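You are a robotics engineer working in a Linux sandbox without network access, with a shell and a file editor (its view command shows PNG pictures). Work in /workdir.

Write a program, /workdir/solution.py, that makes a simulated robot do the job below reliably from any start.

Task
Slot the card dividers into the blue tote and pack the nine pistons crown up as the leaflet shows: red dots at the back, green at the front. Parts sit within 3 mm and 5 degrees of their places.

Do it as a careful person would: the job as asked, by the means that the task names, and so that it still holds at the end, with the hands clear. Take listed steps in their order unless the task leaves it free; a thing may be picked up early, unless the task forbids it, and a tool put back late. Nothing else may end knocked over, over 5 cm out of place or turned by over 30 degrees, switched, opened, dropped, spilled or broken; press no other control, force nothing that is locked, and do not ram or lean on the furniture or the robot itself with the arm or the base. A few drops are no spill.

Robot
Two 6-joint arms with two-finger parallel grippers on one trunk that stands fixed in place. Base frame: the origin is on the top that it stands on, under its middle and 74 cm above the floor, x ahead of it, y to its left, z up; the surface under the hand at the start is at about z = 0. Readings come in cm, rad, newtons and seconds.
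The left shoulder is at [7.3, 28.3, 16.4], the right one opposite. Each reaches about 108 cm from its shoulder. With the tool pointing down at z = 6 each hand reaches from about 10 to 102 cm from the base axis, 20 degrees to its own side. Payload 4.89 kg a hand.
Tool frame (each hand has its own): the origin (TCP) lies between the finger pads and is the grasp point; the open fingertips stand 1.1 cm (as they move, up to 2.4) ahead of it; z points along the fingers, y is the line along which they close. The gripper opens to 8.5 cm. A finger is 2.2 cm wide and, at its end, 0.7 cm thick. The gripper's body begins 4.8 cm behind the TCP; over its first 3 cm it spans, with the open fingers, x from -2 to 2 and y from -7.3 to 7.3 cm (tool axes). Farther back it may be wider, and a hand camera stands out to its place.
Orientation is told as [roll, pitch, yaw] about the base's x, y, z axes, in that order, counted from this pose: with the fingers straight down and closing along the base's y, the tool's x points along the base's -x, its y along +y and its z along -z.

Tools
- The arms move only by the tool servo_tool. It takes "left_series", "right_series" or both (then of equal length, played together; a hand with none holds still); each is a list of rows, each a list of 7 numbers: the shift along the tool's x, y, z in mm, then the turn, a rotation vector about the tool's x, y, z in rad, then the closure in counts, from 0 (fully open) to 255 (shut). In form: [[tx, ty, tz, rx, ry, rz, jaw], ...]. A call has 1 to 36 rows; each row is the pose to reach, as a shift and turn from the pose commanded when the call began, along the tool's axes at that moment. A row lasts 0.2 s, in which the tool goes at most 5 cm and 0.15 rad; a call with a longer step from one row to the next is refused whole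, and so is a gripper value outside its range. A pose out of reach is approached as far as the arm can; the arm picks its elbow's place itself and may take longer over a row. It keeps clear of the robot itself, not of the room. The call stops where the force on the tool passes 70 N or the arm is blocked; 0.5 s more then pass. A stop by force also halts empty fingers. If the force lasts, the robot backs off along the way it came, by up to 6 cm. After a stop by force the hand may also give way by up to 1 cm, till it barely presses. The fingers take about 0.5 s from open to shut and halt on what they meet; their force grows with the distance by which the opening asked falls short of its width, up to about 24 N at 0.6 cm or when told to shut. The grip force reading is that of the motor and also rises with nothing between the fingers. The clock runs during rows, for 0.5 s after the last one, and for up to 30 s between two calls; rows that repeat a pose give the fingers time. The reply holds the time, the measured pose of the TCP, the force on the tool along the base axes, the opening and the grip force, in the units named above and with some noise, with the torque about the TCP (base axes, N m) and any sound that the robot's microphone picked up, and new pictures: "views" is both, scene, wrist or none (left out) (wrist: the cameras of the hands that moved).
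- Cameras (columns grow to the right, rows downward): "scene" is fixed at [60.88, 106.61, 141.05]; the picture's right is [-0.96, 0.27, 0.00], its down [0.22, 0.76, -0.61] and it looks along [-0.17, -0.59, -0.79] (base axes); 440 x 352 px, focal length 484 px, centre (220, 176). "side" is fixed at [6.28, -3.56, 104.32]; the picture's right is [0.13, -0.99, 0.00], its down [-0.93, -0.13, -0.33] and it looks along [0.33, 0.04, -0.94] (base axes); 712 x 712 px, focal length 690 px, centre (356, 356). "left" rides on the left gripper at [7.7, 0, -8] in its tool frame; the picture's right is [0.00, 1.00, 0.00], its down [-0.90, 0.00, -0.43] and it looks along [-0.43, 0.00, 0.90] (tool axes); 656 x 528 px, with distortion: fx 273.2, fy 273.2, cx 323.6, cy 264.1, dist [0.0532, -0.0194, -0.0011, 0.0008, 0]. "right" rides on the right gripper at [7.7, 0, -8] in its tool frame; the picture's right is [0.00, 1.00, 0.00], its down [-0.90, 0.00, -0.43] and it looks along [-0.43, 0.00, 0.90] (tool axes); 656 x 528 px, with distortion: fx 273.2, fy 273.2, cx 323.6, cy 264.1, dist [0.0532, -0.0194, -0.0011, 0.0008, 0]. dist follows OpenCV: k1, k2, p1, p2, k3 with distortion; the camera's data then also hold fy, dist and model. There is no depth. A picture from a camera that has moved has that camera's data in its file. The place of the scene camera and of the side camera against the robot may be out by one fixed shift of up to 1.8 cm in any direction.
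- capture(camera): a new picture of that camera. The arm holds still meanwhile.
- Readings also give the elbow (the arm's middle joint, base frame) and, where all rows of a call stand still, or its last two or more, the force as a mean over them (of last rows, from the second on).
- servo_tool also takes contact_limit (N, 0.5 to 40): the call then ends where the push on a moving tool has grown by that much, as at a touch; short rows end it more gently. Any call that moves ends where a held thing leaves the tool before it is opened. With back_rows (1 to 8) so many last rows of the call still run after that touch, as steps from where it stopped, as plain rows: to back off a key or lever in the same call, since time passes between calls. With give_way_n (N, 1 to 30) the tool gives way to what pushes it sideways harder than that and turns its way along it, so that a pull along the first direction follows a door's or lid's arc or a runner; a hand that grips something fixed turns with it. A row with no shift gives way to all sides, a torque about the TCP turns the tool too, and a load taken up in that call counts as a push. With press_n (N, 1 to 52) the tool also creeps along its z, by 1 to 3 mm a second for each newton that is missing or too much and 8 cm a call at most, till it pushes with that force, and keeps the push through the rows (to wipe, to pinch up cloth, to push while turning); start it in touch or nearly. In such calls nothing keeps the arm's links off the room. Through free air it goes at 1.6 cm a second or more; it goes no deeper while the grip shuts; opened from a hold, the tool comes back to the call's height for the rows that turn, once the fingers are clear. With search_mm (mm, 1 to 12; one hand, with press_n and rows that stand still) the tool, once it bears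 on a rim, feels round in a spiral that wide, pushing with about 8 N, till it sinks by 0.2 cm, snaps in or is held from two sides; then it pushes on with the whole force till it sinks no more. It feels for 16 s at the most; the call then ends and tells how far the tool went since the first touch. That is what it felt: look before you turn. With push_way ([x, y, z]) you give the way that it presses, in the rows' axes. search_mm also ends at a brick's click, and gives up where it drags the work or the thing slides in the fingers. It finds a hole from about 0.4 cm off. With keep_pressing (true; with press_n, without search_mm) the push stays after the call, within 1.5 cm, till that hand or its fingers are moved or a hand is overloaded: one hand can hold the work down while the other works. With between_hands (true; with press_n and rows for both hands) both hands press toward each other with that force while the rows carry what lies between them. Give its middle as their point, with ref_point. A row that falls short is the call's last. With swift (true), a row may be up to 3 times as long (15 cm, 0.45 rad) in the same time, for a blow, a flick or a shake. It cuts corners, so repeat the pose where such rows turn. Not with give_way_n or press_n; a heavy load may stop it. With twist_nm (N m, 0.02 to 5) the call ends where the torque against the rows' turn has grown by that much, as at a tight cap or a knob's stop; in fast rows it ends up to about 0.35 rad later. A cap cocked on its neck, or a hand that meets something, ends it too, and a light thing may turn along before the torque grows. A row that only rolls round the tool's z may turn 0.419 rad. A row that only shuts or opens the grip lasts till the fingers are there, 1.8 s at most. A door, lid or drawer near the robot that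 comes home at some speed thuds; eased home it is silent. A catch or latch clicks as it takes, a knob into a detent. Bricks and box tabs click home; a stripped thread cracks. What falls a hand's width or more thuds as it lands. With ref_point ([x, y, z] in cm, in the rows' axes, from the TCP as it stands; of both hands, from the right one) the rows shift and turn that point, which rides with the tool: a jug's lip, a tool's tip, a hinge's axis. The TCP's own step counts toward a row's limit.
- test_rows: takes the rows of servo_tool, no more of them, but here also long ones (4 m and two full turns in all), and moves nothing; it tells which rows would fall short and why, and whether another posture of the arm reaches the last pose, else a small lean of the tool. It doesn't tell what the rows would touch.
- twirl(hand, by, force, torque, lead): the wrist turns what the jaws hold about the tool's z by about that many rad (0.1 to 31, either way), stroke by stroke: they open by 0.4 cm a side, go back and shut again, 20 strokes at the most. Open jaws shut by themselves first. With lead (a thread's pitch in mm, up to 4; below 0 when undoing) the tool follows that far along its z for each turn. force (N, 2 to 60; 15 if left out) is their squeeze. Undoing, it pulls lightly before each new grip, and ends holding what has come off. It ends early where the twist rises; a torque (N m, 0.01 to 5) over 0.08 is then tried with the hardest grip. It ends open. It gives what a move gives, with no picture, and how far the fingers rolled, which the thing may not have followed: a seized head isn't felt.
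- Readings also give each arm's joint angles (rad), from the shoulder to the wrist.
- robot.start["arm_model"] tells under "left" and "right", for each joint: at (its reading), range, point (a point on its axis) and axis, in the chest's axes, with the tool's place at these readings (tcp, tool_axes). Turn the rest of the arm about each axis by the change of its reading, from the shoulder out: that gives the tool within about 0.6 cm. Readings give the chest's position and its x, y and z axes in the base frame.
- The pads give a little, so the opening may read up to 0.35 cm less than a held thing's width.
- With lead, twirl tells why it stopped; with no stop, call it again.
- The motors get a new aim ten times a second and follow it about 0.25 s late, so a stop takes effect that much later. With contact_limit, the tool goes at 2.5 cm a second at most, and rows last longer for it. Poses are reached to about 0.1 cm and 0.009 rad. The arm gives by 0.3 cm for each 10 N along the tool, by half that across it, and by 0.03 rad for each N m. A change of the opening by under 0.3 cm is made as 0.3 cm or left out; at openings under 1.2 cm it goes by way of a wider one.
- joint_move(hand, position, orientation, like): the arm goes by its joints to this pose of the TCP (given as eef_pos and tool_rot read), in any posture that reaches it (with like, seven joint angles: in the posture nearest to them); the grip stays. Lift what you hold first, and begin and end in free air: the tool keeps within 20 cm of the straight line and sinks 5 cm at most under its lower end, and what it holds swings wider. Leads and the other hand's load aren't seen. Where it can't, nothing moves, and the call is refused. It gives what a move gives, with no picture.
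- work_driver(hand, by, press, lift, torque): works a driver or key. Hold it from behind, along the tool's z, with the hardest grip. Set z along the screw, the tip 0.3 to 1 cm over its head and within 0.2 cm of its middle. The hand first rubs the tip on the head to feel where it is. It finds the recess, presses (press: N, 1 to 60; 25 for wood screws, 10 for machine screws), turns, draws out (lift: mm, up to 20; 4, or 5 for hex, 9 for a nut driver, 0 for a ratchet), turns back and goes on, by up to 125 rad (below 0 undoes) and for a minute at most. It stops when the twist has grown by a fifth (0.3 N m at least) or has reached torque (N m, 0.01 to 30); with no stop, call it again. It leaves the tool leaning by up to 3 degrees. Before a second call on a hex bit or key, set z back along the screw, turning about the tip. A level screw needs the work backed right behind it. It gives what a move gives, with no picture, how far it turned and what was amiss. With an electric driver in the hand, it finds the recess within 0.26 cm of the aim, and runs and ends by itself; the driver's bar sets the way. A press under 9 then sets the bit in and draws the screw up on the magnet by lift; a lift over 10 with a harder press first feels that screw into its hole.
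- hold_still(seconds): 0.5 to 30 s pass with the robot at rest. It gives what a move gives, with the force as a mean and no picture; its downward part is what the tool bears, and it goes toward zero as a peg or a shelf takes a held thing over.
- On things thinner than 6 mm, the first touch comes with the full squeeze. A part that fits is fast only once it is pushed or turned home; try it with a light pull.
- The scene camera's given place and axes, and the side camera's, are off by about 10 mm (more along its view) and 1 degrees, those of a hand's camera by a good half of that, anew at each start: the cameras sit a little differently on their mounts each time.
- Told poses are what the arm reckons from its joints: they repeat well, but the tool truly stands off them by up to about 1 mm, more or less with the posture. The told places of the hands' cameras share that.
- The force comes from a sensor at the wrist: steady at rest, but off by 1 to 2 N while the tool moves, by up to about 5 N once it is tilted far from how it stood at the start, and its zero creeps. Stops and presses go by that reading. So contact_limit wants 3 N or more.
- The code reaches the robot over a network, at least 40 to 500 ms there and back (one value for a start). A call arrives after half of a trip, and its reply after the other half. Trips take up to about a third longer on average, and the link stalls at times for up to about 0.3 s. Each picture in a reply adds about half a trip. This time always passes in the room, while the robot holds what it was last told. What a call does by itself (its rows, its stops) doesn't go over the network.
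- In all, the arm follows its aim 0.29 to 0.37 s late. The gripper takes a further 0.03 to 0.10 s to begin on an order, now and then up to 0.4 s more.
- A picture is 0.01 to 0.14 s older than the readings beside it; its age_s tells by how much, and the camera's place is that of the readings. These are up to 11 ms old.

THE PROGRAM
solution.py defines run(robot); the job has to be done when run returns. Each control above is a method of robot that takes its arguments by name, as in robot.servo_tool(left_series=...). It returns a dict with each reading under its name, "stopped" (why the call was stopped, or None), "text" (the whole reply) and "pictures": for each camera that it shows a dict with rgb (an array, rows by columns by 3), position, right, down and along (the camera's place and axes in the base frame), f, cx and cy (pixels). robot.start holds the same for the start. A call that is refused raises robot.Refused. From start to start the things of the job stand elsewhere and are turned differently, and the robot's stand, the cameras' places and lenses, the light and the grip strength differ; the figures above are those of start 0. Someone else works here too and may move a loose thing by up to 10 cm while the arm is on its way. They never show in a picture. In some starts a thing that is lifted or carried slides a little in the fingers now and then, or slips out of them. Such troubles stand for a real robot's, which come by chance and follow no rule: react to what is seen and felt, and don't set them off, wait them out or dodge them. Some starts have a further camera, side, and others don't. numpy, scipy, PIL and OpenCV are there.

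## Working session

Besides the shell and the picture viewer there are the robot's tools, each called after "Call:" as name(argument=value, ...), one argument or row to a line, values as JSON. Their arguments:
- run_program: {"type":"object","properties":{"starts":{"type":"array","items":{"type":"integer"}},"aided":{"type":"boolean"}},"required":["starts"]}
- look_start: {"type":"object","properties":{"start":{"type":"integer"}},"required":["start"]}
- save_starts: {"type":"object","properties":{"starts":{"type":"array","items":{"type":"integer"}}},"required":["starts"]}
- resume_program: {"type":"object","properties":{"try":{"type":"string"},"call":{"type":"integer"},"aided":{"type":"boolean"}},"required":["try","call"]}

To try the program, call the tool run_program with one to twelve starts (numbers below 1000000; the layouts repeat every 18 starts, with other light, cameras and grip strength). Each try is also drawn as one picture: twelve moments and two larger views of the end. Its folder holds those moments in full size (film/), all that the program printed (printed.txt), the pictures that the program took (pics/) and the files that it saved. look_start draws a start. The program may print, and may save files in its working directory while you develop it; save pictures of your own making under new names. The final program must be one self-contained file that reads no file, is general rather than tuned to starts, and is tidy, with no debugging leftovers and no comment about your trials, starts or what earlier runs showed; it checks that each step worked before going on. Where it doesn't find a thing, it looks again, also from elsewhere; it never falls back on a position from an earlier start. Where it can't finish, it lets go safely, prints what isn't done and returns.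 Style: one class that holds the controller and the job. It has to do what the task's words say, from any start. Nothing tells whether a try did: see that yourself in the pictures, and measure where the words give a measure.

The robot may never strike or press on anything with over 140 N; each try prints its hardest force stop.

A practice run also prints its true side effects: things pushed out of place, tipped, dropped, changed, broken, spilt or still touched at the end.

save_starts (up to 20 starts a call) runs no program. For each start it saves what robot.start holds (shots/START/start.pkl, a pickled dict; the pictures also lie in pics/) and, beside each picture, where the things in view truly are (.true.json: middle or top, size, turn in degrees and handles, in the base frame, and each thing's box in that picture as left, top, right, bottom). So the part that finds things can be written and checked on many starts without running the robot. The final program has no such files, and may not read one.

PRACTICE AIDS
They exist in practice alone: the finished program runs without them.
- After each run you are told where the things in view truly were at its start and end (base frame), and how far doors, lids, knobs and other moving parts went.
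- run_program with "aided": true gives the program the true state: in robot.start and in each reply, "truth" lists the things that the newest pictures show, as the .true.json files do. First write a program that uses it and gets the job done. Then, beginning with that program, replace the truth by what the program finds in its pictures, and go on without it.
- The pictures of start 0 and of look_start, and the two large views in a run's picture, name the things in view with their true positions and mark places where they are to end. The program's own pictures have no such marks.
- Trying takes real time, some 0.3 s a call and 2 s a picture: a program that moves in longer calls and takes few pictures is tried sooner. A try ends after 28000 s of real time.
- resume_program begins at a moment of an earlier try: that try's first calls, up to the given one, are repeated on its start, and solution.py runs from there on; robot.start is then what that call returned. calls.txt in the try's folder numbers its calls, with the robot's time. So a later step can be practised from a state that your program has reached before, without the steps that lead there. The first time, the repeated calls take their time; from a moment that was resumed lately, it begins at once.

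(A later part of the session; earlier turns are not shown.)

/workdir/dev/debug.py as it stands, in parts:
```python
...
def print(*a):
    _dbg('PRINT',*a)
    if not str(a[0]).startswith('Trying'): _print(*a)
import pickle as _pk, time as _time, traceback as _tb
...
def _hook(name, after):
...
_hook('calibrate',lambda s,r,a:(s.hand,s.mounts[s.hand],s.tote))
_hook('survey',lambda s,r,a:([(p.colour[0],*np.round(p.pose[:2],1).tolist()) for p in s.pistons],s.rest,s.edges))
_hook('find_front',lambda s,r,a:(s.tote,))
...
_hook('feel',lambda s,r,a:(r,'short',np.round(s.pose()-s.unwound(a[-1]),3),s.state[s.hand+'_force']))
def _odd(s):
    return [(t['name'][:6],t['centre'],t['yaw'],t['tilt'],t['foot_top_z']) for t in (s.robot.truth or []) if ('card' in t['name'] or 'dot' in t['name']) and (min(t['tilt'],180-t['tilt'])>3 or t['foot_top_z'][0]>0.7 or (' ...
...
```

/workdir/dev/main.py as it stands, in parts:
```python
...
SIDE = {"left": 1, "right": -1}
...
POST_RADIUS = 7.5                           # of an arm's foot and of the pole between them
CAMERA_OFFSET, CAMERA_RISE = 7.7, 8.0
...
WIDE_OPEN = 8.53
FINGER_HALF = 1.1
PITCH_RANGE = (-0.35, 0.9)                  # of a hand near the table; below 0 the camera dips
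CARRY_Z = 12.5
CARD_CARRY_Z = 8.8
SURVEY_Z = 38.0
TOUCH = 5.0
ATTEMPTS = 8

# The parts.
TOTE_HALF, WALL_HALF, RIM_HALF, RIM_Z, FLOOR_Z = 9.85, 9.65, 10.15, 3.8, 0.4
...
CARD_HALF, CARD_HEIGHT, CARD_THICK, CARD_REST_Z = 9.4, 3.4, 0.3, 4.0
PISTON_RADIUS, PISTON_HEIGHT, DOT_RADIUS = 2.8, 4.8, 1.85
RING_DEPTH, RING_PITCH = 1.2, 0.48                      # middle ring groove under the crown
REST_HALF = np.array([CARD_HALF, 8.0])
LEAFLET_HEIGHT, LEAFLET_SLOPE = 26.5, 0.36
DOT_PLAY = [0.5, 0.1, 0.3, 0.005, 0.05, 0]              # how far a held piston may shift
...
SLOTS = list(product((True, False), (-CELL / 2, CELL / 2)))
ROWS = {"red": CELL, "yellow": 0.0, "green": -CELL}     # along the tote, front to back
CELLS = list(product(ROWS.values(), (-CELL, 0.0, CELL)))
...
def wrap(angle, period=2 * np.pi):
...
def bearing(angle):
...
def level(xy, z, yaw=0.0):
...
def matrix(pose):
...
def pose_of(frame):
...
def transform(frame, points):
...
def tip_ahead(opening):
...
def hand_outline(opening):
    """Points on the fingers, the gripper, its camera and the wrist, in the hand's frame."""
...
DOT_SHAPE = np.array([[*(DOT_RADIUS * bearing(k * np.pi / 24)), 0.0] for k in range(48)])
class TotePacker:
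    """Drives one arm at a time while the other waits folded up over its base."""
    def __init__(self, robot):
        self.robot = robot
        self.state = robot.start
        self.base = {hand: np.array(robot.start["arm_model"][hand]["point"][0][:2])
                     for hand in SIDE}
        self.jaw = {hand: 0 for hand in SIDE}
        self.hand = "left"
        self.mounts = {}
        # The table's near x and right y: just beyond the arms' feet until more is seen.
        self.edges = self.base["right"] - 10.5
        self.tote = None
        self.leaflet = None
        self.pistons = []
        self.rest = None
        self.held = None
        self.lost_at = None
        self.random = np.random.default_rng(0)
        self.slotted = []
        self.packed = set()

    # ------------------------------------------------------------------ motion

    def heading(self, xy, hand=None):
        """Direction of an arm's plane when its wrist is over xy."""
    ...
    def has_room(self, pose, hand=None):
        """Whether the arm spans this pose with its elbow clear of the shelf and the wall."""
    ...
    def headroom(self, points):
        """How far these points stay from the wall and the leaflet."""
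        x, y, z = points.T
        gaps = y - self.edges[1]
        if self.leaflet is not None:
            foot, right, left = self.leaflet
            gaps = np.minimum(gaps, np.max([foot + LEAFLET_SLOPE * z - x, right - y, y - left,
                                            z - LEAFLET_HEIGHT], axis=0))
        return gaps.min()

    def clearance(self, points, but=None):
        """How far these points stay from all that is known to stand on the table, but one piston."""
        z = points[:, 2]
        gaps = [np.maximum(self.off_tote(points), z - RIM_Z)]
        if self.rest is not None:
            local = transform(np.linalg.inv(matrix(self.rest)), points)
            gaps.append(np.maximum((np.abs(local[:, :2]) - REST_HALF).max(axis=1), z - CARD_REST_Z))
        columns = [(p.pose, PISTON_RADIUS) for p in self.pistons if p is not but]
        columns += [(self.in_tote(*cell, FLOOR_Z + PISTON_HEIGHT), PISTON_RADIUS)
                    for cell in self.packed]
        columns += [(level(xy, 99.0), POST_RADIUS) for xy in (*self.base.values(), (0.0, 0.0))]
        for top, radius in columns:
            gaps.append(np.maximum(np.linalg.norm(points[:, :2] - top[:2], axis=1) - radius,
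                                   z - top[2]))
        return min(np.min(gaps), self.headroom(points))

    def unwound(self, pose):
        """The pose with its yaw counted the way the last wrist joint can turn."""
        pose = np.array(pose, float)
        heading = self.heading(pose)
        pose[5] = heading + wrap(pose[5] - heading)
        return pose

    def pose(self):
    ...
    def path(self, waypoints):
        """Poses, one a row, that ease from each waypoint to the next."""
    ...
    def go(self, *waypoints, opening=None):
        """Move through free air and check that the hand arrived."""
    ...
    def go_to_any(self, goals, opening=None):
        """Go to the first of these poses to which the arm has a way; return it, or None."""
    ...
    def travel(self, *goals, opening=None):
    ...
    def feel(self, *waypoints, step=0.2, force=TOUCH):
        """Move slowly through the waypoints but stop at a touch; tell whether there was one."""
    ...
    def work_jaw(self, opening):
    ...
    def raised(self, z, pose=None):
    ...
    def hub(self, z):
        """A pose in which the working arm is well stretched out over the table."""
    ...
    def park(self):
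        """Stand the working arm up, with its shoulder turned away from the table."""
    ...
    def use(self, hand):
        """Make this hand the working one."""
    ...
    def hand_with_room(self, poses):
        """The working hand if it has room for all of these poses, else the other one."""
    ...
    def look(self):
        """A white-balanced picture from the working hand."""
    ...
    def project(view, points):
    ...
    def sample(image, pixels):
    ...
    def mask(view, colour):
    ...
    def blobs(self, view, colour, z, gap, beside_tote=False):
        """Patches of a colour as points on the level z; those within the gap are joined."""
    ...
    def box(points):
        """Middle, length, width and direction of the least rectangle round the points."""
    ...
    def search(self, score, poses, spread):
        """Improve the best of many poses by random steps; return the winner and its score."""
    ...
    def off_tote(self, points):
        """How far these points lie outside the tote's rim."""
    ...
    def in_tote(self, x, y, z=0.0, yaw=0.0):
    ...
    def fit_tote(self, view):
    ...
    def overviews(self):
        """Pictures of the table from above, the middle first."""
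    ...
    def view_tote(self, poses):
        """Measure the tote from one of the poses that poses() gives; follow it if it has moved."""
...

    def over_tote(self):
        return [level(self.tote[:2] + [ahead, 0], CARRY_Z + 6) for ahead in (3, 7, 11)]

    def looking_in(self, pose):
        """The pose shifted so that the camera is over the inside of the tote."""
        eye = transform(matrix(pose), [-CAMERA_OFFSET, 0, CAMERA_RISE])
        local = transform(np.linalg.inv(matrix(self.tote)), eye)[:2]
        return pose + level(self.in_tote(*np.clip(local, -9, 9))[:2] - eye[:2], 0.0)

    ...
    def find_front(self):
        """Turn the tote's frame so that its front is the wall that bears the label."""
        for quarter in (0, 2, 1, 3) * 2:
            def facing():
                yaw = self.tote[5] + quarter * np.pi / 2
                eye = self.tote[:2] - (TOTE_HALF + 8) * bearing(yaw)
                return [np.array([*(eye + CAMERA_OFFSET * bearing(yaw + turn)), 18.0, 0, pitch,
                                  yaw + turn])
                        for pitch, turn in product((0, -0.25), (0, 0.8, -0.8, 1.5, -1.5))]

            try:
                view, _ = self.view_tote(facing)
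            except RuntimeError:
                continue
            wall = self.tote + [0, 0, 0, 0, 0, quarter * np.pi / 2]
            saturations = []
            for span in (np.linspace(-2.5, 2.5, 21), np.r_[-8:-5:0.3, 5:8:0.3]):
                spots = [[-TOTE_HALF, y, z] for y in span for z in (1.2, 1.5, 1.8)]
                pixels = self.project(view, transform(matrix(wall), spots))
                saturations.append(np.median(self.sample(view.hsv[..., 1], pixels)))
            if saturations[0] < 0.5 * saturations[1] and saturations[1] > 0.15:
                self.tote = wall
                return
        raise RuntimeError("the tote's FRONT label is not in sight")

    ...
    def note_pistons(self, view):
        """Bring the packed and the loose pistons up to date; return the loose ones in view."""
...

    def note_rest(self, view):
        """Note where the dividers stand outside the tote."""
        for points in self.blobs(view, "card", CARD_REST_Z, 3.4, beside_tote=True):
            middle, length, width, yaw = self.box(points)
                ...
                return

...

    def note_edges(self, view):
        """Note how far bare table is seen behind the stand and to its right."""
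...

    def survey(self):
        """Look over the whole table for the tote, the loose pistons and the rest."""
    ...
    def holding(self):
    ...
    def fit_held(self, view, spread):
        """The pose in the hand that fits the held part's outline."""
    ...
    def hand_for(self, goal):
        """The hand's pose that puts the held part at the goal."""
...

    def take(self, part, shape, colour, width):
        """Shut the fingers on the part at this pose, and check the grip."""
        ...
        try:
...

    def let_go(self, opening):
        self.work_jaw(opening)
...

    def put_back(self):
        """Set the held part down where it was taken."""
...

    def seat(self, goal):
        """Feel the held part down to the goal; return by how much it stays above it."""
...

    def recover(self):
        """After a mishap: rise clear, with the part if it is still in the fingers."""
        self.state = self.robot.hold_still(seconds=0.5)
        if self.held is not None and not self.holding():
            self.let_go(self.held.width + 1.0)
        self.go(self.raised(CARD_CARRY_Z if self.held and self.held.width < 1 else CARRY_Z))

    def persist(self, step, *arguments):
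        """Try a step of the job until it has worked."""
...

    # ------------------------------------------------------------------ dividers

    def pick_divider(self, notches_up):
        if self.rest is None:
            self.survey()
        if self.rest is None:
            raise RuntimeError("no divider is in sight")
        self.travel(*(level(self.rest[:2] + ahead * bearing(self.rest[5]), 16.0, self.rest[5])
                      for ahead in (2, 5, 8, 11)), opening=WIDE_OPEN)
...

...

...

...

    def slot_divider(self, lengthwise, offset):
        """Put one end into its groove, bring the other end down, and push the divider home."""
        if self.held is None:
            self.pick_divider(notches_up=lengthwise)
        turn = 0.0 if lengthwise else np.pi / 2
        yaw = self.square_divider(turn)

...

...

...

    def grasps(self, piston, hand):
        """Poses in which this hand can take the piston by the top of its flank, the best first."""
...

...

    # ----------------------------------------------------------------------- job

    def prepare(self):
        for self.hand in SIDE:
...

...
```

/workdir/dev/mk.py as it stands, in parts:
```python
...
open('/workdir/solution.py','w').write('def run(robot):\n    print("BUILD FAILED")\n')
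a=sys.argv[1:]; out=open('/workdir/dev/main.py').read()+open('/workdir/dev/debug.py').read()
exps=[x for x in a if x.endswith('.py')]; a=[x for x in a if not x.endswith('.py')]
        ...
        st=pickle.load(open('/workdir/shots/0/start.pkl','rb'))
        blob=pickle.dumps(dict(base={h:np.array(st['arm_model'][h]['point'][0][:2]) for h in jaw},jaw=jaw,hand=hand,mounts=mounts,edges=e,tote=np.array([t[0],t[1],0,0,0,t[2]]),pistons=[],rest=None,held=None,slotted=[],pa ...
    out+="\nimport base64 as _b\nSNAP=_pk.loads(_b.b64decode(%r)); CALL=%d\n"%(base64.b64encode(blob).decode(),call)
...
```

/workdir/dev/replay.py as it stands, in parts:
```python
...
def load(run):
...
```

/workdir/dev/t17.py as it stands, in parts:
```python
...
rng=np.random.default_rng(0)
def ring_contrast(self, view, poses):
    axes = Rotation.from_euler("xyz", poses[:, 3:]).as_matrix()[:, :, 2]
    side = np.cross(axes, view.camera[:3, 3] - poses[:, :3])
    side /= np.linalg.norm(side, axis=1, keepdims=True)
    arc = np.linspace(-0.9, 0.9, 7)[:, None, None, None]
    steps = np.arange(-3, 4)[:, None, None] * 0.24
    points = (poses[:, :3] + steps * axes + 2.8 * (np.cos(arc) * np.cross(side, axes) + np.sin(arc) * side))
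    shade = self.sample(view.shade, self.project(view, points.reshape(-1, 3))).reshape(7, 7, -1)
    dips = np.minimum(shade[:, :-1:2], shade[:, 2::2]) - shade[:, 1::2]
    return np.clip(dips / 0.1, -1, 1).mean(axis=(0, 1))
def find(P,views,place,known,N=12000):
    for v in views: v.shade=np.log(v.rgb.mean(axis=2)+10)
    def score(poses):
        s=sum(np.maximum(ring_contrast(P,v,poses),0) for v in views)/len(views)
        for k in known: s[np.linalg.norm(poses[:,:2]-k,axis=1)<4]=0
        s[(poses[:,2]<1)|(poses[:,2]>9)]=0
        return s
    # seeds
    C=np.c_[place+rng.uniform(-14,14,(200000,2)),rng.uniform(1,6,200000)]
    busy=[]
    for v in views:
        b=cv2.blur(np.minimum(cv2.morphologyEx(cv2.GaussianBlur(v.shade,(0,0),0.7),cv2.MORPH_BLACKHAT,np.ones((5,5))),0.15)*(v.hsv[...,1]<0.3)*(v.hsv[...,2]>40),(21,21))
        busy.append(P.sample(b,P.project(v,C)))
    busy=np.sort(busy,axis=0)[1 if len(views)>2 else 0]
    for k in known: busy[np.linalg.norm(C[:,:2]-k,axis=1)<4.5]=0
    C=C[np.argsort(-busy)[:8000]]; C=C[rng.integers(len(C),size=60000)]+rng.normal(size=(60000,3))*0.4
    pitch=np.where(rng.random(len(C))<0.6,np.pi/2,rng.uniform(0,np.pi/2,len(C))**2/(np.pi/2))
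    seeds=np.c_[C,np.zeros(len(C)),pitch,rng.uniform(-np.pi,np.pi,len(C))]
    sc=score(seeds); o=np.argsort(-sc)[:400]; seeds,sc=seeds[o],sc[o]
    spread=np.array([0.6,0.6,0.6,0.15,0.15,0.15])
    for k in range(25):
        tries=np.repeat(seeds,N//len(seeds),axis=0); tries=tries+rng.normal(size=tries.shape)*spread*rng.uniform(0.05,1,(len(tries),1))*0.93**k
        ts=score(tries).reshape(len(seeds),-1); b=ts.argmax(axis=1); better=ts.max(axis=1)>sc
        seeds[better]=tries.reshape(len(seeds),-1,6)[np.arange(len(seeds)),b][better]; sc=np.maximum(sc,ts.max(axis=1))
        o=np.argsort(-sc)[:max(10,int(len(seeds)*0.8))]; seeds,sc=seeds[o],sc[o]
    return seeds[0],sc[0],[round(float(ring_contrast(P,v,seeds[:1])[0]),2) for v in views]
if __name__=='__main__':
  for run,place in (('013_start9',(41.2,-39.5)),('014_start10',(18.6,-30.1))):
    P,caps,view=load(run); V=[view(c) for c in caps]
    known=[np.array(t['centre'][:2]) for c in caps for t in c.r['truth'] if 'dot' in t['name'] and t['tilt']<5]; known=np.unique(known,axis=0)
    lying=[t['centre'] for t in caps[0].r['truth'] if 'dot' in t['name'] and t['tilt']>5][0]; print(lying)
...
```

```bash
cd /workdir; python - <<'E'
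import json,glob,collections
c=collections.Counter()
for f in glob.glob('shots/*/**/*.true.json',recursive=True):
    j=json.load(open(f)); 
    for t in (j if isinstance(j,list) else j.get('things',[])): c[t['name']]+=1
print(c); print(f); print(json.dumps(j)[:900])
E
ls shots; cat dev/t18.py; ls runs/012_start11/pics | head -20
```

```text
Counter({'card divider': 256, 'red-dot piston': 192, 'yellow-dot piston': 192, 'green-dot piston': 192, 'blue piston tote': 64, 'tote leaflet': 64, 'divider rest': 60})
shots/1/pics/000_left.true.json
{"time_s": 0.0, "things": [{"name": "blue piston tote", "centre": [33.3, 4.5, 1.9], "size": [19.7, 19.7, 3.8], "yaw": -81.0, "tilt": 0, "foot_top_z": [0.0, 3.8], "box": [-14, -10, 171, 52]}, {"name": "card divider", "centre": [34.7, 30.9, 2.3], "size": [0.3, 18.8, 3.4], "yaw": -90.0, "tilt": 180, "foot_top_z": [0.6, 4.0], "box": [344, -10, 351, 47]}, {"name": "card divider", "centre": [34.7, 27.3, 2.3], "size": [0.3, 18.8, 3.4], "yaw": -90.0, "tilt": 180, "foot_top_z": [0.6, 4.0], "box": [300, -9, 307, 47]}, {"name": "card divider", "centre": [34.7, 23.7, 2.3], "size": [0.3, 18.8, 3.4], "yaw": -90.0, "tilt": 0, "foot_top_z": [0.6, 4.0], "box": [252, -10, 267, 47]}, {"name": "card divider", "centre": [34.7, 20.1, 2.3], "size": [0.3, 18.8, 3.4], "yaw": -90.0, "tilt": 0, "foot_top_z": [0.6, 4.0], "box": [204, -10, 227, 47]}, {"name": "red-dot piston", "centre": [19.7, -14.1, 2.4], "size": [
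0
1
10
11
12
13
14
15
16
17
2
3
4
5
6
7
8
9
import sys,re; sys.path.insert(0,'dev')
from replay import *
for run in ['012_start%d'%k for k in range(9,18)]+['011_start8','011_start5']:
    P,caps,view=load(run)
    T={t['name'][:4]:t for c in caps for t in c.r['truth'] or []}
    P.tote=np.array(re.search(r'calibrate: \w+ \[[^\]]*\] \[([^\]]*)\]',open('runs/'+run+'/debug.txt').read())[1].split(),float)
    l=T['tote']['centre'] if 'tote' in T else np.zeros(3)
    print(run,'true',np.round([l[0]-9.65,l[1]-21,l[1]+21],1),end=' ')
    for c in caps:
        if 21<=c.n<=32:
            P.leaflet=None; v=view(c); P.note_leaflet(v); print(None if P.leaflet is None else np.round(P.leaflet,1),end=' ')
    print()
000_left.json
000_left.png
000_right.json
000_right.png
000_scene.json
000_scene.png
000_side.json
000_side.png
010_left.json
010_left.png
014_left.json
014_left.png
018_left.json
018_left.png
022_left.json
022_left.png
026_left.json
026_left.png
030_left.json
030_left.png
```

View /workdir/runs/012_start11/pics/030_left.png

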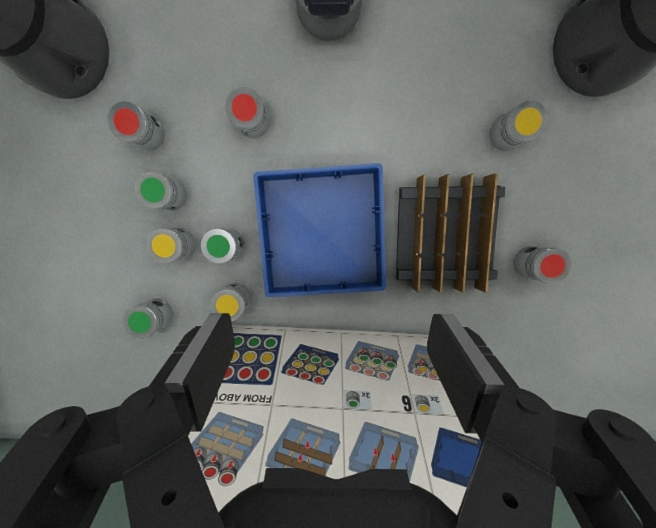

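```bash
cd /workdir; ls runs/012_start11/pics | sed -n 20,40p; ls runs/012_start11; grep -n "survey\|calibrate" runs/012_start11/debug.txt
```

```text
030_left.png
033_left.json
033_left.png
037_left.json
037_left.png
041_left.json
041_left.png
044_left.json
044_left.png
048_left.json
048_left.png
052_left.json
052_left.png
056_left.json
056_left.png
060_left.json
060_left.png
066_left.json
066_left.png
074_left.json
074_left.png
calls.txt
debug.txt
film
film.png
log.pkl
pics
printed.txt
solution.py
2:   [20] calibrate: left [-0.186  0.148 -0.46  -0.003 -0.008 -0.004] [34.498 -0.899  0.     0.     0.     0.067]
3:   [32] survey: [('r', 16.3, -12.5), ('r', 39.7, 35.0), ('y', 18.5, 28.9), ('y', 46.5, -16.5), ('g', 36.7, -17.5), ('r', 18.4, -29.7), ('y', 36.7, -25.9), ('g', 28.1, -26.8), ('g', 49.3, -30.8)] [34.867 20.508  4.     0.     0.     0.007] [ -4.5 -63. ]
86:   [244] calibrate: right [-0.225  0.27   0.346  0.001 -0.007  0.   ] [34.49  -0.875  0.     0.     0.     0.063]
```

```bash
cd /workdir; cp dev/main.py dev/main_v3.py; python - <<'E'
s=open('dev/main.py').read()
def rep(a,b,cnt=1):
    global s
    assert s.count(a)>=1,a
    if cnt: assert s.count(a)==cnt,(s.count(a),a)
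    s=s.replace(a,b)
def between(a,b,new):
    global s
    i=s.index(a); j=s.index(b,i) if b else len(s)
    s=s[:i]+new+s[j:]

rep("ATTEMPTS = 8\n","MOST_STEPS = 150\nMOST_SETBACKS = 12                          # with no part placed in between\n")
rep("""        self.tote = None
        self.leaflet = None
""","""        self.tote = None
        self.front_known = False
        self.leaflet = None
""")
rep("""        self.packed = set()

""","""        self.packed = set()
        self.inspected = False

""")
between("    def clearance(","    def unwound(",'''    def clearance(self, points, but=None):
        """How far these points stay from all that is known to be on the table, but one piston."""
        z = points[:, 2]
        gaps = [np.maximum(self.off_tote(points), z - RIM_Z)]
        gaps += [np.linalg.norm(points[:, :2] - xy, axis=1) - POST_RADIUS
                 for xy in (*self.base.values(), (0.0, 0.0))]
        if self.rest is not None:
            local = transform(np.linalg.inv(matrix(self.rest)), points)
            top = CARD_REST_Z if len(self.slotted) < len(SLOTS) else REST_HEIGHT
            gaps.append(np.maximum((np.abs(local[:, :2]) - REST_HALF).max(axis=1), z - top))
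        crowns = [p.pose for p in self.pistons if p is not but]
        crowns += [self.in_tote(*cell, FLOOR_Z + PISTON_HEIGHT) for cell in self.packed]
        for crown in crowns:
            x, y, up = transform(np.linalg.inv(matrix(crown)), points).T
            gaps.append(np.max([np.hypot(x, y) - PISTON_RADIUS - 0.15, up, -up - PISTON_HEIGHT],
                               axis=0))
        return min(np.min(gaps), self.headroom(points))

''')
rep("REST_HALF = np.array([CARD_HALF, 8.0])\n","REST_HALF, REST_HEIGHT = np.array([CARD_HALF, 8.0]), 1.9\n")

between("    def note_rest(","    def note_edges(",'''    def ring_contrast(self, view, poses):
        """How clearly three dark rings show on pistons whose middle ring has these poses."""
        axes = Rotation.from_euler("xyz", poses[:, 3:]).as_matrix()[:, :, 2]
        sideways = np.cross(axes, view.camera[:3, 3] - poses[:, :3])
        sideways /= np.linalg.norm(sideways, axis=1, keepdims=True)
        arc = np.linspace(-0.9, 0.9, 7)[:, None, None, None]
        points = (poses[:, :3] + np.arange(-3, 4)[:, None, None] * RING_PITCH / 2 * axes
                  + PISTON_RADIUS * (np.cos(arc) * np.cross(sideways, axes) + np.sin(arc) * sideways))
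        shade = self.sample(view.shade, self.project(view, points.reshape(-1, 3))).reshape(7, 7, -1)
        dips = np.minimum(shade[:, :-1:2], shade[:, 2::2]) - shade[:, 1::2]
        return np.maximum(np.tanh(dips / 0.08).mean(axis=(0, 1)), 0.0)

    def shows_dot(self, views, crown):
        """Above 0 if a crown at this pose bears a coloured dot in the pictures that face it."""
        frame, evidence = matrix(crown), 0.0
        for view in views:
            sight = view.camera[:3, 3] - crown[:3]
            pixels = self.project(view, transform(frame, 0.6 * DOT_SHAPE))
            coloured = max(self.sample(self.mask(view, colour), pixels).mean() for colour in ROWS)
            evidence += max(0.0, sight @ frame[:3, 2] / np.linalg.norm(sight)) * (coloured - 0.4)
        return evidence

    def see_fallen(self, views, place):
        """A piston near the place that is not yet known, found by its rings; else None."""
        def unknown(points):
            fresh = (points[:, 2] > 0.8) & (points[:, 2] < 9)
            rings = [transform(matrix(p.pose), [0, 0, -RING_DEPTH]) for p in self.pistons]
            for ring in rings + [self.in_tote(*cell, RIM_Z)[:3] for cell in self.packed]:
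                fresh &= np.linalg.norm(points - ring, axis=1) > 3.5
            return fresh

        def score(poses):
            return unknown(poses[:, :3]) * np.mean([self.ring_contrast(v, poses) for v in views],
                                                   axis=0)

        spots = self.random.uniform([-14, -14, 1], [14, 14, 7], (200000, 3)) + [*place[:2], 0]
        lined = []
        for view in views:
            lines = cv2.morphologyEx(cv2.GaussianBlur(view.shade, (0, 0), 0.7), cv2.MORPH_BLACKHAT,
                                     np.ones((5, 5)))
            grey = (view.hsv[..., 1] < 0.3) & (view.hsv[..., 2] > 40)
            lined.append(self.sample(cv2.blur(np.minimum(lines, 0.15) * grey, (21, 21)),
                                     self.project(view, spots)))
        spots = spots[np.argsort(-np.median(lined, axis=0) * unknown(spots))[:8000]].repeat(8, axis=0)
        tilts = np.pi / 2 * np.minimum(1.0, self.random.uniform(0, 1.8, len(spots)) ** 2)
        seeds = np.c_[spots + self.random.normal(0, 0.4, spots.shape), 0 * tilts, tilts,
                      self.random.uniform(-np.pi, np.pi, len(spots))]
        ring, contrast = self.search(score, seeds, [0.6, 0.6, 0.6, 0.15, 0.15, 0.15])
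        if contrast < 0.42:
            return None
        crowns = [np.r_[ring[:3] + RING_DEPTH * axis, 0.0, np.arccos(axis[2]),
                        np.arctan2(axis[1], axis[0])]
                  for axis in np.outer((1, -1), matrix(ring)[:3, 2])]
        crown = max(crowns, key=lambda crown: self.shows_dot(views, crown))
        return SimpleNamespace(colour=None, pose=crown, cell=None)

    def views_round(self, place):
        """Close pictures of a place on the table from three sides."""
        inward = self.hub(0.0)[:2] - place[:2]
        inward /= max(np.linalg.norm(inward), 1.0)
        views = []
        for turn in (2.1, 0.0, -2.1):
            yaws = self.heading(place) + turn + np.array([0, 0.4, -0.4])
            poses = [level(place[:2] + shift * inward - 4 * bearing(yaw), 15.0, yaw)
                     for shift in (0, 5, 10, 16) for yaw in yaws]
            if self.go_to_any(poses, WIDE_OPEN) is not None:
                views.append(self.look())
        return views

    def pistons_missing(self):
        return len(CELLS) - len(self.packed) - len(self.pistons)

    def look_for_pistons(self, place):
        """Find anew the pistons round a place, whether they stand or lie."""
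        views = self.views_round(place)
        if len(views) < 2:
            return
        self.pistons = [p for p in self.pistons if np.linalg.norm(p.pose[:2] - place[:2]) > 12]
        for view in views:
            self.note_pistons(view)
        for _ in range(min(3, self.pistons_missing())):
            fallen = self.see_fallen(views, place)
            if fallen is None:
                break
            self.pistons.append(fallen)

    def note_rest(self, view):
        """Note where the dividers stand outside the tote."""
        for points in self.blobs(view, "card", CARD_REST_Z, 3.4, beside_tote=True):
            middle, length, width, yaw = self.box(points)
            if 2 * CARD_HALF - 2 < length < 2 * CARD_HALF + 3 and width < 15:
                if self.rest is None or (np.abs((middle - self.rest[:2]) @ matrix(self.rest)[:2, :2])
                                         > [1.5, 8.0 - width / 2]).any():
                    self.rest = level(middle, CARD_REST_Z, yaw)
                return

    def note_leaflet(self, view):
        """Note the leaflet's foot and sides, from the lowest of the blue totes printed on it."""
        for points in self.blobs(view, "print", 2.0, 6.0, beside_tote=True):
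            points = points[(points[:, 0] > self.tote[0] + RIM_HALF + 4)
                            & (np.abs(points[:, 1] - self.tote[1]) < 38)]
            if len(points) > 100:
                foot = np.percentile(points[:, 0], 0.5)
                sides = points[points[:, 0] < foot + 4, 1]
                if np.ptp(sides) > 28:
                    seen = np.array([foot - 2.0, sides.min() - 2.5])
                    self.leaflet = seen if self.leaflet is None else np.minimum(self.leaflet, seen)

''')
rep("""            foot, right, left = self.leaflet
            gaps = np.minimum(gaps, np.max([foot + LEAFLET_SLOPE * z - x, right - y, y - left,
                                            z - LEAFLET_HEIGHT], axis=0))
""","""            foot, right = self.leaflet
            gaps = np.minimum(gaps, np.max([foot + LEAFLET_SLOPE * z - x, z - LEAFLET_HEIGHT,
                                            right - y, y - right - LEAFLET_WIDTH], axis=0))
""")
rep("LEAFLET_HEIGHT, LEAFLET_SLOPE = 26.5, 0.36","LEAFLET_WIDTH, LEAFLET_HEIGHT, LEAFLET_SLOPE = 46.0, 26.5, 0.36")
rep("""        self.pistons = []
        for view in self.overviews():
""","""        self.pistons = [p for p in self.pistons if p.colour is None]
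        self.leaflet = None
        for view in self.overviews():
""")
rep('''        """Turn the tote's frame so that its front is the wall that bears the label."""
''','''        """Turn the tote's frame so that its front is the wall that bears the label."""
        self.survey()
''')
rep("""                self.tote = wall
                return
""","""                self.tote, self.front_known = wall, True
                return
""")

between("    def take(","    def let_go(",'''    def grip(self, part, shape, colour, width):
        """Shut the fingers on the part at this pose."""
        self.work_jaw(0.0 if width < 1 else width - 1.2)
        sits = pose_of(np.linalg.inv(matrix(self.pose())) @ matrix(part)) * [1, 0, 1, 1, 1, 1]
        self.held = SimpleNamespace(pose=sits, shape=shape, colour=colour, width=width,
                                    taken_at=self.pose())
        if not self.holding():
            raise RuntimeError("the fingers did not close on the part")

    def take(self, part, shape, colour, width):
        """Grip the part, and see that it sits well in the fingers; return that picture."""
        self.grip(part, shape, colour, width)
        view = self.look()
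        try:
            self.held.pose = self.fit_held(view, [0.5, 0.1, 0, 0, 0, 0.01 if width < 1 else 0])
        except RuntimeError:
            self.drop_attempt()
            raise
        return view

''')
between("    def put_back(","    def seat(",'''    def drop_attempt(self):
        """Open the fingers, and remember to look for the part round here."""
        self.lost_at = self.pose()
        self.let_go(self.held.width + 1.3)

    def put_back(self):
        """Set the held part down where it was taken."""
        self.travel(self.raised(CARRY_Z, self.held.taken_at))
        self.feel(self.held.taken_at, step=0.3)
        self.drop_attempt()

''')
between("    def recover(","    # ------------------------------------------------------------------ dividers",'''    def recover(self):
        """After a mishap: rise clear, with the part if it is still in the fingers."""
        self.state = self.robot.hold_still(seconds=0.5)
        if self.held is not None and not self.holding():
            self.drop_attempt()
        self.go(self.raised(CARD_CARRY_Z if self.held and self.held.width < 1 else CARRY_Z))

''')
rep("""    def pick_divider(self, notches_up):
        if self.rest is None:
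            self.survey()
        if self.rest is None:
            raise RuntimeError("no divider is in sight")
""","""    def pick_divider(self):
        notches_up = SLOTS[len(self.slotted)][0]
        self.lost_at = None
        if self.rest is None:
            self.survey()
            raise RuntimeError("no divider was in sight")
""")
rep("""            self.rest = None
            raise RuntimeError("no divider of that kind is in the rest")
""","""            self.survey()
            raise RuntimeError("no divider of that kind is in the rest")
""")
rep("""    def slot_divider(self, lengthwise, offset):""","""    def slot_divider(self):""")
rep("""        if self.held is None:
            self.pick_divider(notches_up=lengthwise)
""","""        lengthwise, offset = SLOTS[len(self.slotted)]
""")

between("    def grasps(","    # ----------------------------------------------------------------------- job",'''    def within_reach(self, pose, hand):
        return (abs(wrap(pose[5] - self.heading(pose, hand))) < 2.7 and self.has_room(pose, hand)
                and self.has_room(self.raised(CARRY_Z, pose), hand))

    def room_for_hand(self, pose, piston=None):
        """The gap round a hand that opens and shuts on this piston in this pose."""
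        outline = np.r_[hand_outline(7.2), hand_outline(2 * PISTON_RADIUS)]
        points = transform(matrix(pose), outline)
        return min(self.clearance(points, but=piston), points[:, 2].min() + 0.2)

    def top_grasps(self, piston, hand):
        """Costs and poses for taking a standing piston by the top of its flank."""
        for lean, yaw in product((0.0, 0.25, -0.25), np.arange(-np.pi, np.pi, np.pi / 12)):
            tips = np.array([*piston.pose[:2], piston.pose[2] - 1.2 + FINGER_HALF * abs(lean),
                             0.0, lean, yaw])
            grasp = pose_of(matrix(tips) @ matrix(level((0, 0), tip_ahead(2 * PISTON_RADIUS))))
            yield 0.3 * abs(wrap(yaw - self.heading(self.tote, hand))) + 40 * abs(lean), grasp

    def side_grasps(self, piston):
        """Costs and poses for taking a fallen piston so that pitching the hand raises its crown."""
        tilt, lean = piston.pose[4:]
        middle = transform(matrix(piston.pose), [0, 0, -SIDE_GRIP_DEPTH])
        plumb = np.sin(tilt) < 0.2
        for turn in np.arange(0, 2 * np.pi, np.pi / 12 if plumb else np.pi):
            for pitch in np.linspace(*PITCH_RANGE, 8):
                swing = pitch - PITCH_RANGE[0] if np.cos(turn) > 0 else PITCH_RANGE[1] - pitch
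                cost = 6 * max(0.0, min(tilt, np.pi / 2) - swing) + abs(pitch)
                yield cost, np.array([*middle, 0.0, pitch, lean + turn])

    def grasps(self, piston, hand):
        """Poses in which this hand has room to take the piston, the best first."""
        options = []
        for cost, grasp in self.top_grasps(piston, hand) if piston.colour else self.side_grasps(piston):
            room = self.room_for_hand(grasp, piston) if self.within_reach(grasp, hand) else 0.0
            if room > 0.15:
                eye = transform(matrix(grasp), [[-CAMERA_OFFSET, 0, CAMERA_RISE]])
                options.append((cost - min(room, 1.0) - 0.3 * min(self.clearance(eye), 7.0), grasp))
        return [pose for _, pose in sorted(options, key=lambda option: option[0])]

    def choose_piston(self, colours):
        """The piston to take next, with the hand and the grasps for it; None if there is none."""
        for colour in colours:
            options = [(piston, hand, self.grasps(piston, hand))
                       for piston in self.pistons if piston.colour == colour for hand in SIDE]
            options = [option for option in options if option[2]]
            if options:
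                return min(options, key=lambda option: (
                    colour and abs(option[2][0][4]) > 0.1, option[1] != self.hand,
                    self.off_tote(option[0].pose)))
        return None

    def find_next_piston(self):
        """Choose a fallen piston or one for the row that is due, looking ever wider for it."""
        due = [colour for colour, x in ROWS.items() if sum(c[0] == x for c in self.packed) < 3]
        if self.lost_at is not None and self.pistons_missing() > 0:
            self.look_for_pistons(self.lost_at)
        self.lost_at = None
        choice = self.choose_piston([None, due[0]])
        if choice is None:
            self.survey()
            choice = self.choose_piston([None, due[0]])
        for place in sorted(SEARCH_PLACES, key=lambda xy: np.linalg.norm(xy - self.pose()[:2])):
            if choice is not None or self.pistons_missing() <= 0:
                break
            self.use(self.hand_with_room([level(place, CARRY_Z)]))
            self.look_for_pistons(place)
            choice = self.choose_piston([None, due[0]])
        choice = choice or self.choose_piston(due)
        if choice is None:
            raise RuntimeError("no piston is in sight where a hand can take it")
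        return choice

    def pick_piston(self):
        piston, hand, grasps = self.find_next_piston()
        self.use(hand)
        above = self.travel(*(self.raised(CARRY_Z, grasp) for grasp in grasps), opening=7.2)
        grasp = min(grasps, key=lambda grasp: np.linalg.norm(self.raised(CARRY_Z, grasp) - above))
        self.pistons = [p for p in self.pistons if p is not piston]
        self.lost_at = piston.pose
        if piston.colour:
            seen = [p for p in self.note_pistons(self.look()) if p.colour == piston.colour
                    and np.linalg.norm(p.pose[:2] - piston.pose[:2]) < 1]
            if not seen:
                raise RuntimeError(f"the {piston.colour} piston is no longer where it was")
            self.pistons = [p for p in self.pistons if p is not seen[0]]
            grasp[:2] += seen[0].pose[:2] - piston.pose[:2]
        if self.feel(grasp, step=0.4):
            raise RuntimeError("a finger met something on its way down")
        if piston.colour:
            view = self.take(level(seen[0].pose, piston.pose[2], grasp[5]), DOT_SHAPE,
                             piston.colour, 2 * PISTON_RADIUS)
            self.held.bias = self.fit_held(view, DOT_PLAY) - self.held.pose
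        else:
            self.grip(piston.pose, None, None, 2 * PISTON_RADIUS)
        self.lost_at = None
        self.go(self.raised(CARRY_Z))

    def stand_piston(self):
        """Set a fallen piston down on bare table, a quarter turn nearer to upright if it can be."""
        axis = matrix(self.held.pose)[:3, 2]
        upright = -np.arctan2(axis[0], axis[2])         # the pitch that would put the crown up
        for turns in (0, 1, 2):
            wanted = upright - turns * np.sign(upright) * np.pi / 2
            pitch = np.clip(wanted, *PITCH_RANGE)
            if abs(wanted - pitch) < 0.55:
                break
        slant = matrix([0, 0, 0, 0, pitch, 0]) @ matrix(self.held.pose)
        ends = np.r_[DOT_SHAPE, DOT_SHAPE - [0, 0, 1]] * [*[PISTON_RADIUS / DOT_RADIUS] * 2,
                                                           PISTON_HEIGHT]
        z = -transform(slant, ends)[:, 2].min()
        here, ring = self.pose(), DOT_SHAPE * 6.5 / DOT_RADIUS
        spots = [xy for xy in product(np.arange(20, 62, 4), np.arange(-44, 45, 4))
                 if self.clearance(np.r_[ring, 0.5 * ring] + [*xy, 1.0]) > 0]
        spots.sort(key=lambda xy: np.linalg.norm(xy - here[:2]))
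        poses = [np.array([*xy, z, 0.0, pitch, yaw])
                 for xy in spots[:25] for yaw in here[5] + np.arange(0, 2 * np.pi, np.pi / 6)]
        poses = [pose for pose in poses
                 if self.within_reach(pose, self.hand) and self.room_for_hand(pose) > 0.7]
        poses.sort(key=lambda pose: np.linalg.norm(pose[:2] - here[:2])
                   + 4 * abs(wrap(pose[5] - here[5])))
        above = self.go_to_any([self.raised(CARRY_Z, pose) for pose in poses[:30]])
        if above is None:
            raise RuntimeError("there is no room to stand the piston up")
        self.feel(np.r_[above[:2], z - 0.6, above[3:]], step=0.3)
        for opening in (5.8, 6.4):
            self.work_jaw(opening)
        self.drop_attempt()

    def pack_piston(self):
        colour = self.held.colour
        free = [cell for cell in CELLS if cell[0] == ROWS[colour] and cell not in self.packed
                and cell not in [p.cell for p in self.pistons]]
        free.sort(key=lambda cell: -np.linalg.norm(self.in_tote(*cell)[:2] - self.held.taken_at[:2]))
        if not free:
            raise RuntimeError(f"no cell is free for the {colour} piston")

        def places():
            goals = [self.in_tote(*cell, FLOOR_Z + PISTON_HEIGHT, np.pi / 4) for cell in free]
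            for goal in goals:
                goal[5] = self.heading(goal) + wrap(goal[5] - self.heading(goal), np.pi / 2)
            return goals

        def lookouts():
            return [self.looking_in(self.raised(CARRY_Z, self.hand_for(goal))) for goal in places()]

        if not self.holding():
            raise RuntimeError("the piston slipped out of the fingers")
        view, above = self.view_tote(lookouts)
        choice = np.argmin(np.linalg.norm(np.array(lookouts()) - above, axis=1))
        cell, goal = free[choice], places()[choice]
        self.held.pose = self.fit_held(view, DOT_PLAY) - self.held.bias
        self.go(self.raised(CARRY_Z, self.hand_for(goal)))
        for shift in ((0, 0), (0.25, 0), (0, 0.25), (-0.25, 0), (0, -0.25)):
            self.go(self.hand_for(goal) + level(shift, RIM_Z - FLOOR_Z + 1.8))
            if self.seat(goal + level(shift, 0.0)) < 1.0:
                break
        else:
            raise RuntimeError("the piston jammed")
        self.let_go(6.5)
        view = self.look()
        self.fit_tote(view)
        self.note_pistons(view)
        if cell not in self.packed:
            self.lost_at = goal
            raise RuntimeError("the piston is not in its cell")

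''')
between("    def prepare(",None,'''    def inspect(self):
        """Rise clear of the tote and count the pistons in it anew."""
        self.packed = set()
        for ahead in (3, 9):
            view, _ = self.view_tote(lambda: [level(self.tote[:2] + [ahead + dx, 0], CARRY_Z + 6)
                                              for dx in (0, 4, 8)])
            self.note_pistons(view)
        self.inspected = len(self.packed) == len(CELLS)

    def next_step(self):
        """The step that the job needs now; None when it is done."""
        if not self.mounts:
            return self.calibrate
        if not self.front_known:
            return self.find_front
        if len(self.slotted) < len(SLOTS):
            return self.slot_divider if self.held else self.pick_divider
        if self.held:
            return self.pack_piston if self.held.colour else self.stand_piston
        if len(self.packed) < len(CELLS):
            return self.pick_piston
        return None if self.inspected else self.inspect

    def attempt(self, step):
        """Take a step; tell whether it worked."""
        try:
            step()
        except (RuntimeError, self.robot.Refused) as trouble:
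            print(f"Setback: {trouble}.")
            return False
        return True

    def clear_the_way(self):
        for self.hand in SIDE:
            self.go(self.raised(SURVEY_Z))
        self.park()
        self.hand = "left"

    def withdraw(self):
        self.travel(self.hub(SURVEY_Z), opening=None if self.held else WIDE_OPEN)

    def run(self):
        setbacks = 0 if self.attempt(self.clear_the_way) else MOST_SETBACKS
        for _ in range(MOST_STEPS):
            step, placed = self.next_step(), len(self.slotted) + len(self.packed)
            if step is None or setbacks >= MOST_SETBACKS:
                break
            if not self.attempt(step):
                setbacks += 1
                self.attempt(self.recover)
                if self.held and setbacks % 4 == 0:
                    self.attempt(self.put_back)
            elif len(self.slotted) + len(self.packed) > placed:
                setbacks = 0
        if self.held:
            self.attempt(self.put_back)
        self.attempt(self.withdraw)
        if self.inspected:
            print("Done: four dividers are slotted and nine pistons are packed.")
        else:
            print(f"Not done: {len(SLOTS) - len(self.slotted)} of the dividers and "
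                  f"{len(CELLS) - len(self.packed)} of the pistons are not in their places.")


def run(robot):
    TotePacker(robot).run()
''')
between("    def over_tote(","    def looking_in(","")
rep("RING_DEPTH, RING_PITCH = 1.2, 0.48                      # middle ring groove under the crown\n","RING_DEPTH, RING_PITCH = 1.2, 0.48                      # middle ring groove under the crown\nSIDE_GRIP_DEPTH = 1.7\n")
rep("SURVEY_Z = 38.0\n","SURVEY_Z = 38.0\nSEARCH_PLACES = np.array(list(product((22.0, 46.0), (-44.0, -22.0, 0.0, 22.0, 44.0))))\n")
open('dev/main.py','w').write(s)

d=open('dev/debug.py').read()
d=d.replace("startswith('Trying')","startswith('Setback')")
d=d.replace("def _odd(s):","""_hook('see_fallen',lambda s,r,a:(None if r is None else r.pose,))
_hook('search',lambda s,r,a:(r[0],round(r[1],2)))
_hook('look_for_pistons',lambda s,r,a:(a[0][:2],'missing',s.pistons_missing()))
_hook('stand_piston',lambda s,r,a:(s.lost_at,))
def _odd(s):""")
d=d.replace("(p.colour[0],*np","(str(p.colour)[0],*np").replace("s.rest,s.edges))","s.rest,s.leaflet,s.edges))")
open('dev/debug.py','w').write(d)
m=open('dev/mk.py').read()
m=m.replace("slotted=[],packed={}))","slotted=[],packed=set(),leaflet=None,lost_at=None,random=np.random.default_rng(0),front_known=True,inspected=False))")
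open('dev/mk.py','w').write(m)
E
python dev/mk.py; cat > dev/t19.py <<'E'
# grasp choice on all layouts (truth positions), new vs old
import sys,json,glob,time; sys.path.insert(0,'dev')
from replay import *
import importlib.util
spec=importlib.util.spec_from_file_location('old','/workdir/dev/main_v3.py'); O=importlib.util.module_from_spec(spec); spec.loader.exec_module(O)
for k in range(18):
    T={}
    for f in glob.glob(f'shots/{k}/pics/*.true.json'):
        for t in json.load(open(f))['things']: T[(t['name'],tuple(t['centre']))]=t
    T=list(T.values()); st=pickle.load(open(f'shots/{k}/start.pkl','rb')); out=[]
    g=lambda n:[t for t in T if n in t['name']]
    Ps=[]
    for mod in (M,O):
        P=mod.TotePacker(NS(start=st)); t=g('blue')[0]; P.tote=M.level(t['centre'],0,np.radians(t['yaw']))
        P.pistons=[NS(colour=t['name'].split('-')[0],pose=M.level(t['centre'],4.8),cell=None) for t in g('dot')]
        r=g('card'); P.rest=M.level(np.mean([c['centre'] for c in r],axis=0),4,np.radians(r[0]['yaw']+90)); P.slotted=[1]*4
        l=g('leaflet')[0]['centre']; P.leaflet=np.array([l[0]-10.7,l[1]-22.5]) if mod is M else None
        P.edges=np.array([-4.5,-53.]); Ps.append(P)
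    t0=time.time()
    for i,p in enumerate(Ps[0].pistons):
        s=''
        for P in Ps:
            G={h:P.grasps(P.pistons[i],h) for h in M.SIDE}
            s+='|'+''.join((h[0] if abs(G[h][0][4])<0.1 else h[0].upper()) for h in G if G[h])
        a,b=s.split('|')[1:]
        if a!=b or not a: out.append((np.round(p.pose[:2]).tolist(),s))
    print(k,len(Ps[0].pistons),out,round(time.time()-t0,1))
E
python dev/t19.py
```

```text
0 9 [] 1.3
1 9 [] 1.3
2 9 [] 1.2
3 9 [] 1.4
4 9 [] 1.2
5 9 [] 1.2
6 9 [] 1.2
7 9 [] 1.3
8 9 [] 1.2
9 9 [] 1.3Traceback (most recent call last):
  File "/workdir/dev/t19.py", line 14, in <module>
    P=mod.TotePacker(NS(start=st)); t=g('blue')[0]; P.tote=M.level(t['centre'],0,np.radians(t['yaw']))
                                      ~~~~~~~~~^^^
IndexError: list index out of range
```

```bash
cd /workdir; ls shots/10 shots/10/pics; find shots/10 -name '*.true.json' | head
```

```text
shots/10:
pics
start.pkl

shots/10/pics:
000_left.json
000_left.png
000_right.json
000_right.png
000_scene.json
000_scene.png
000_side.json
000_side.png
```

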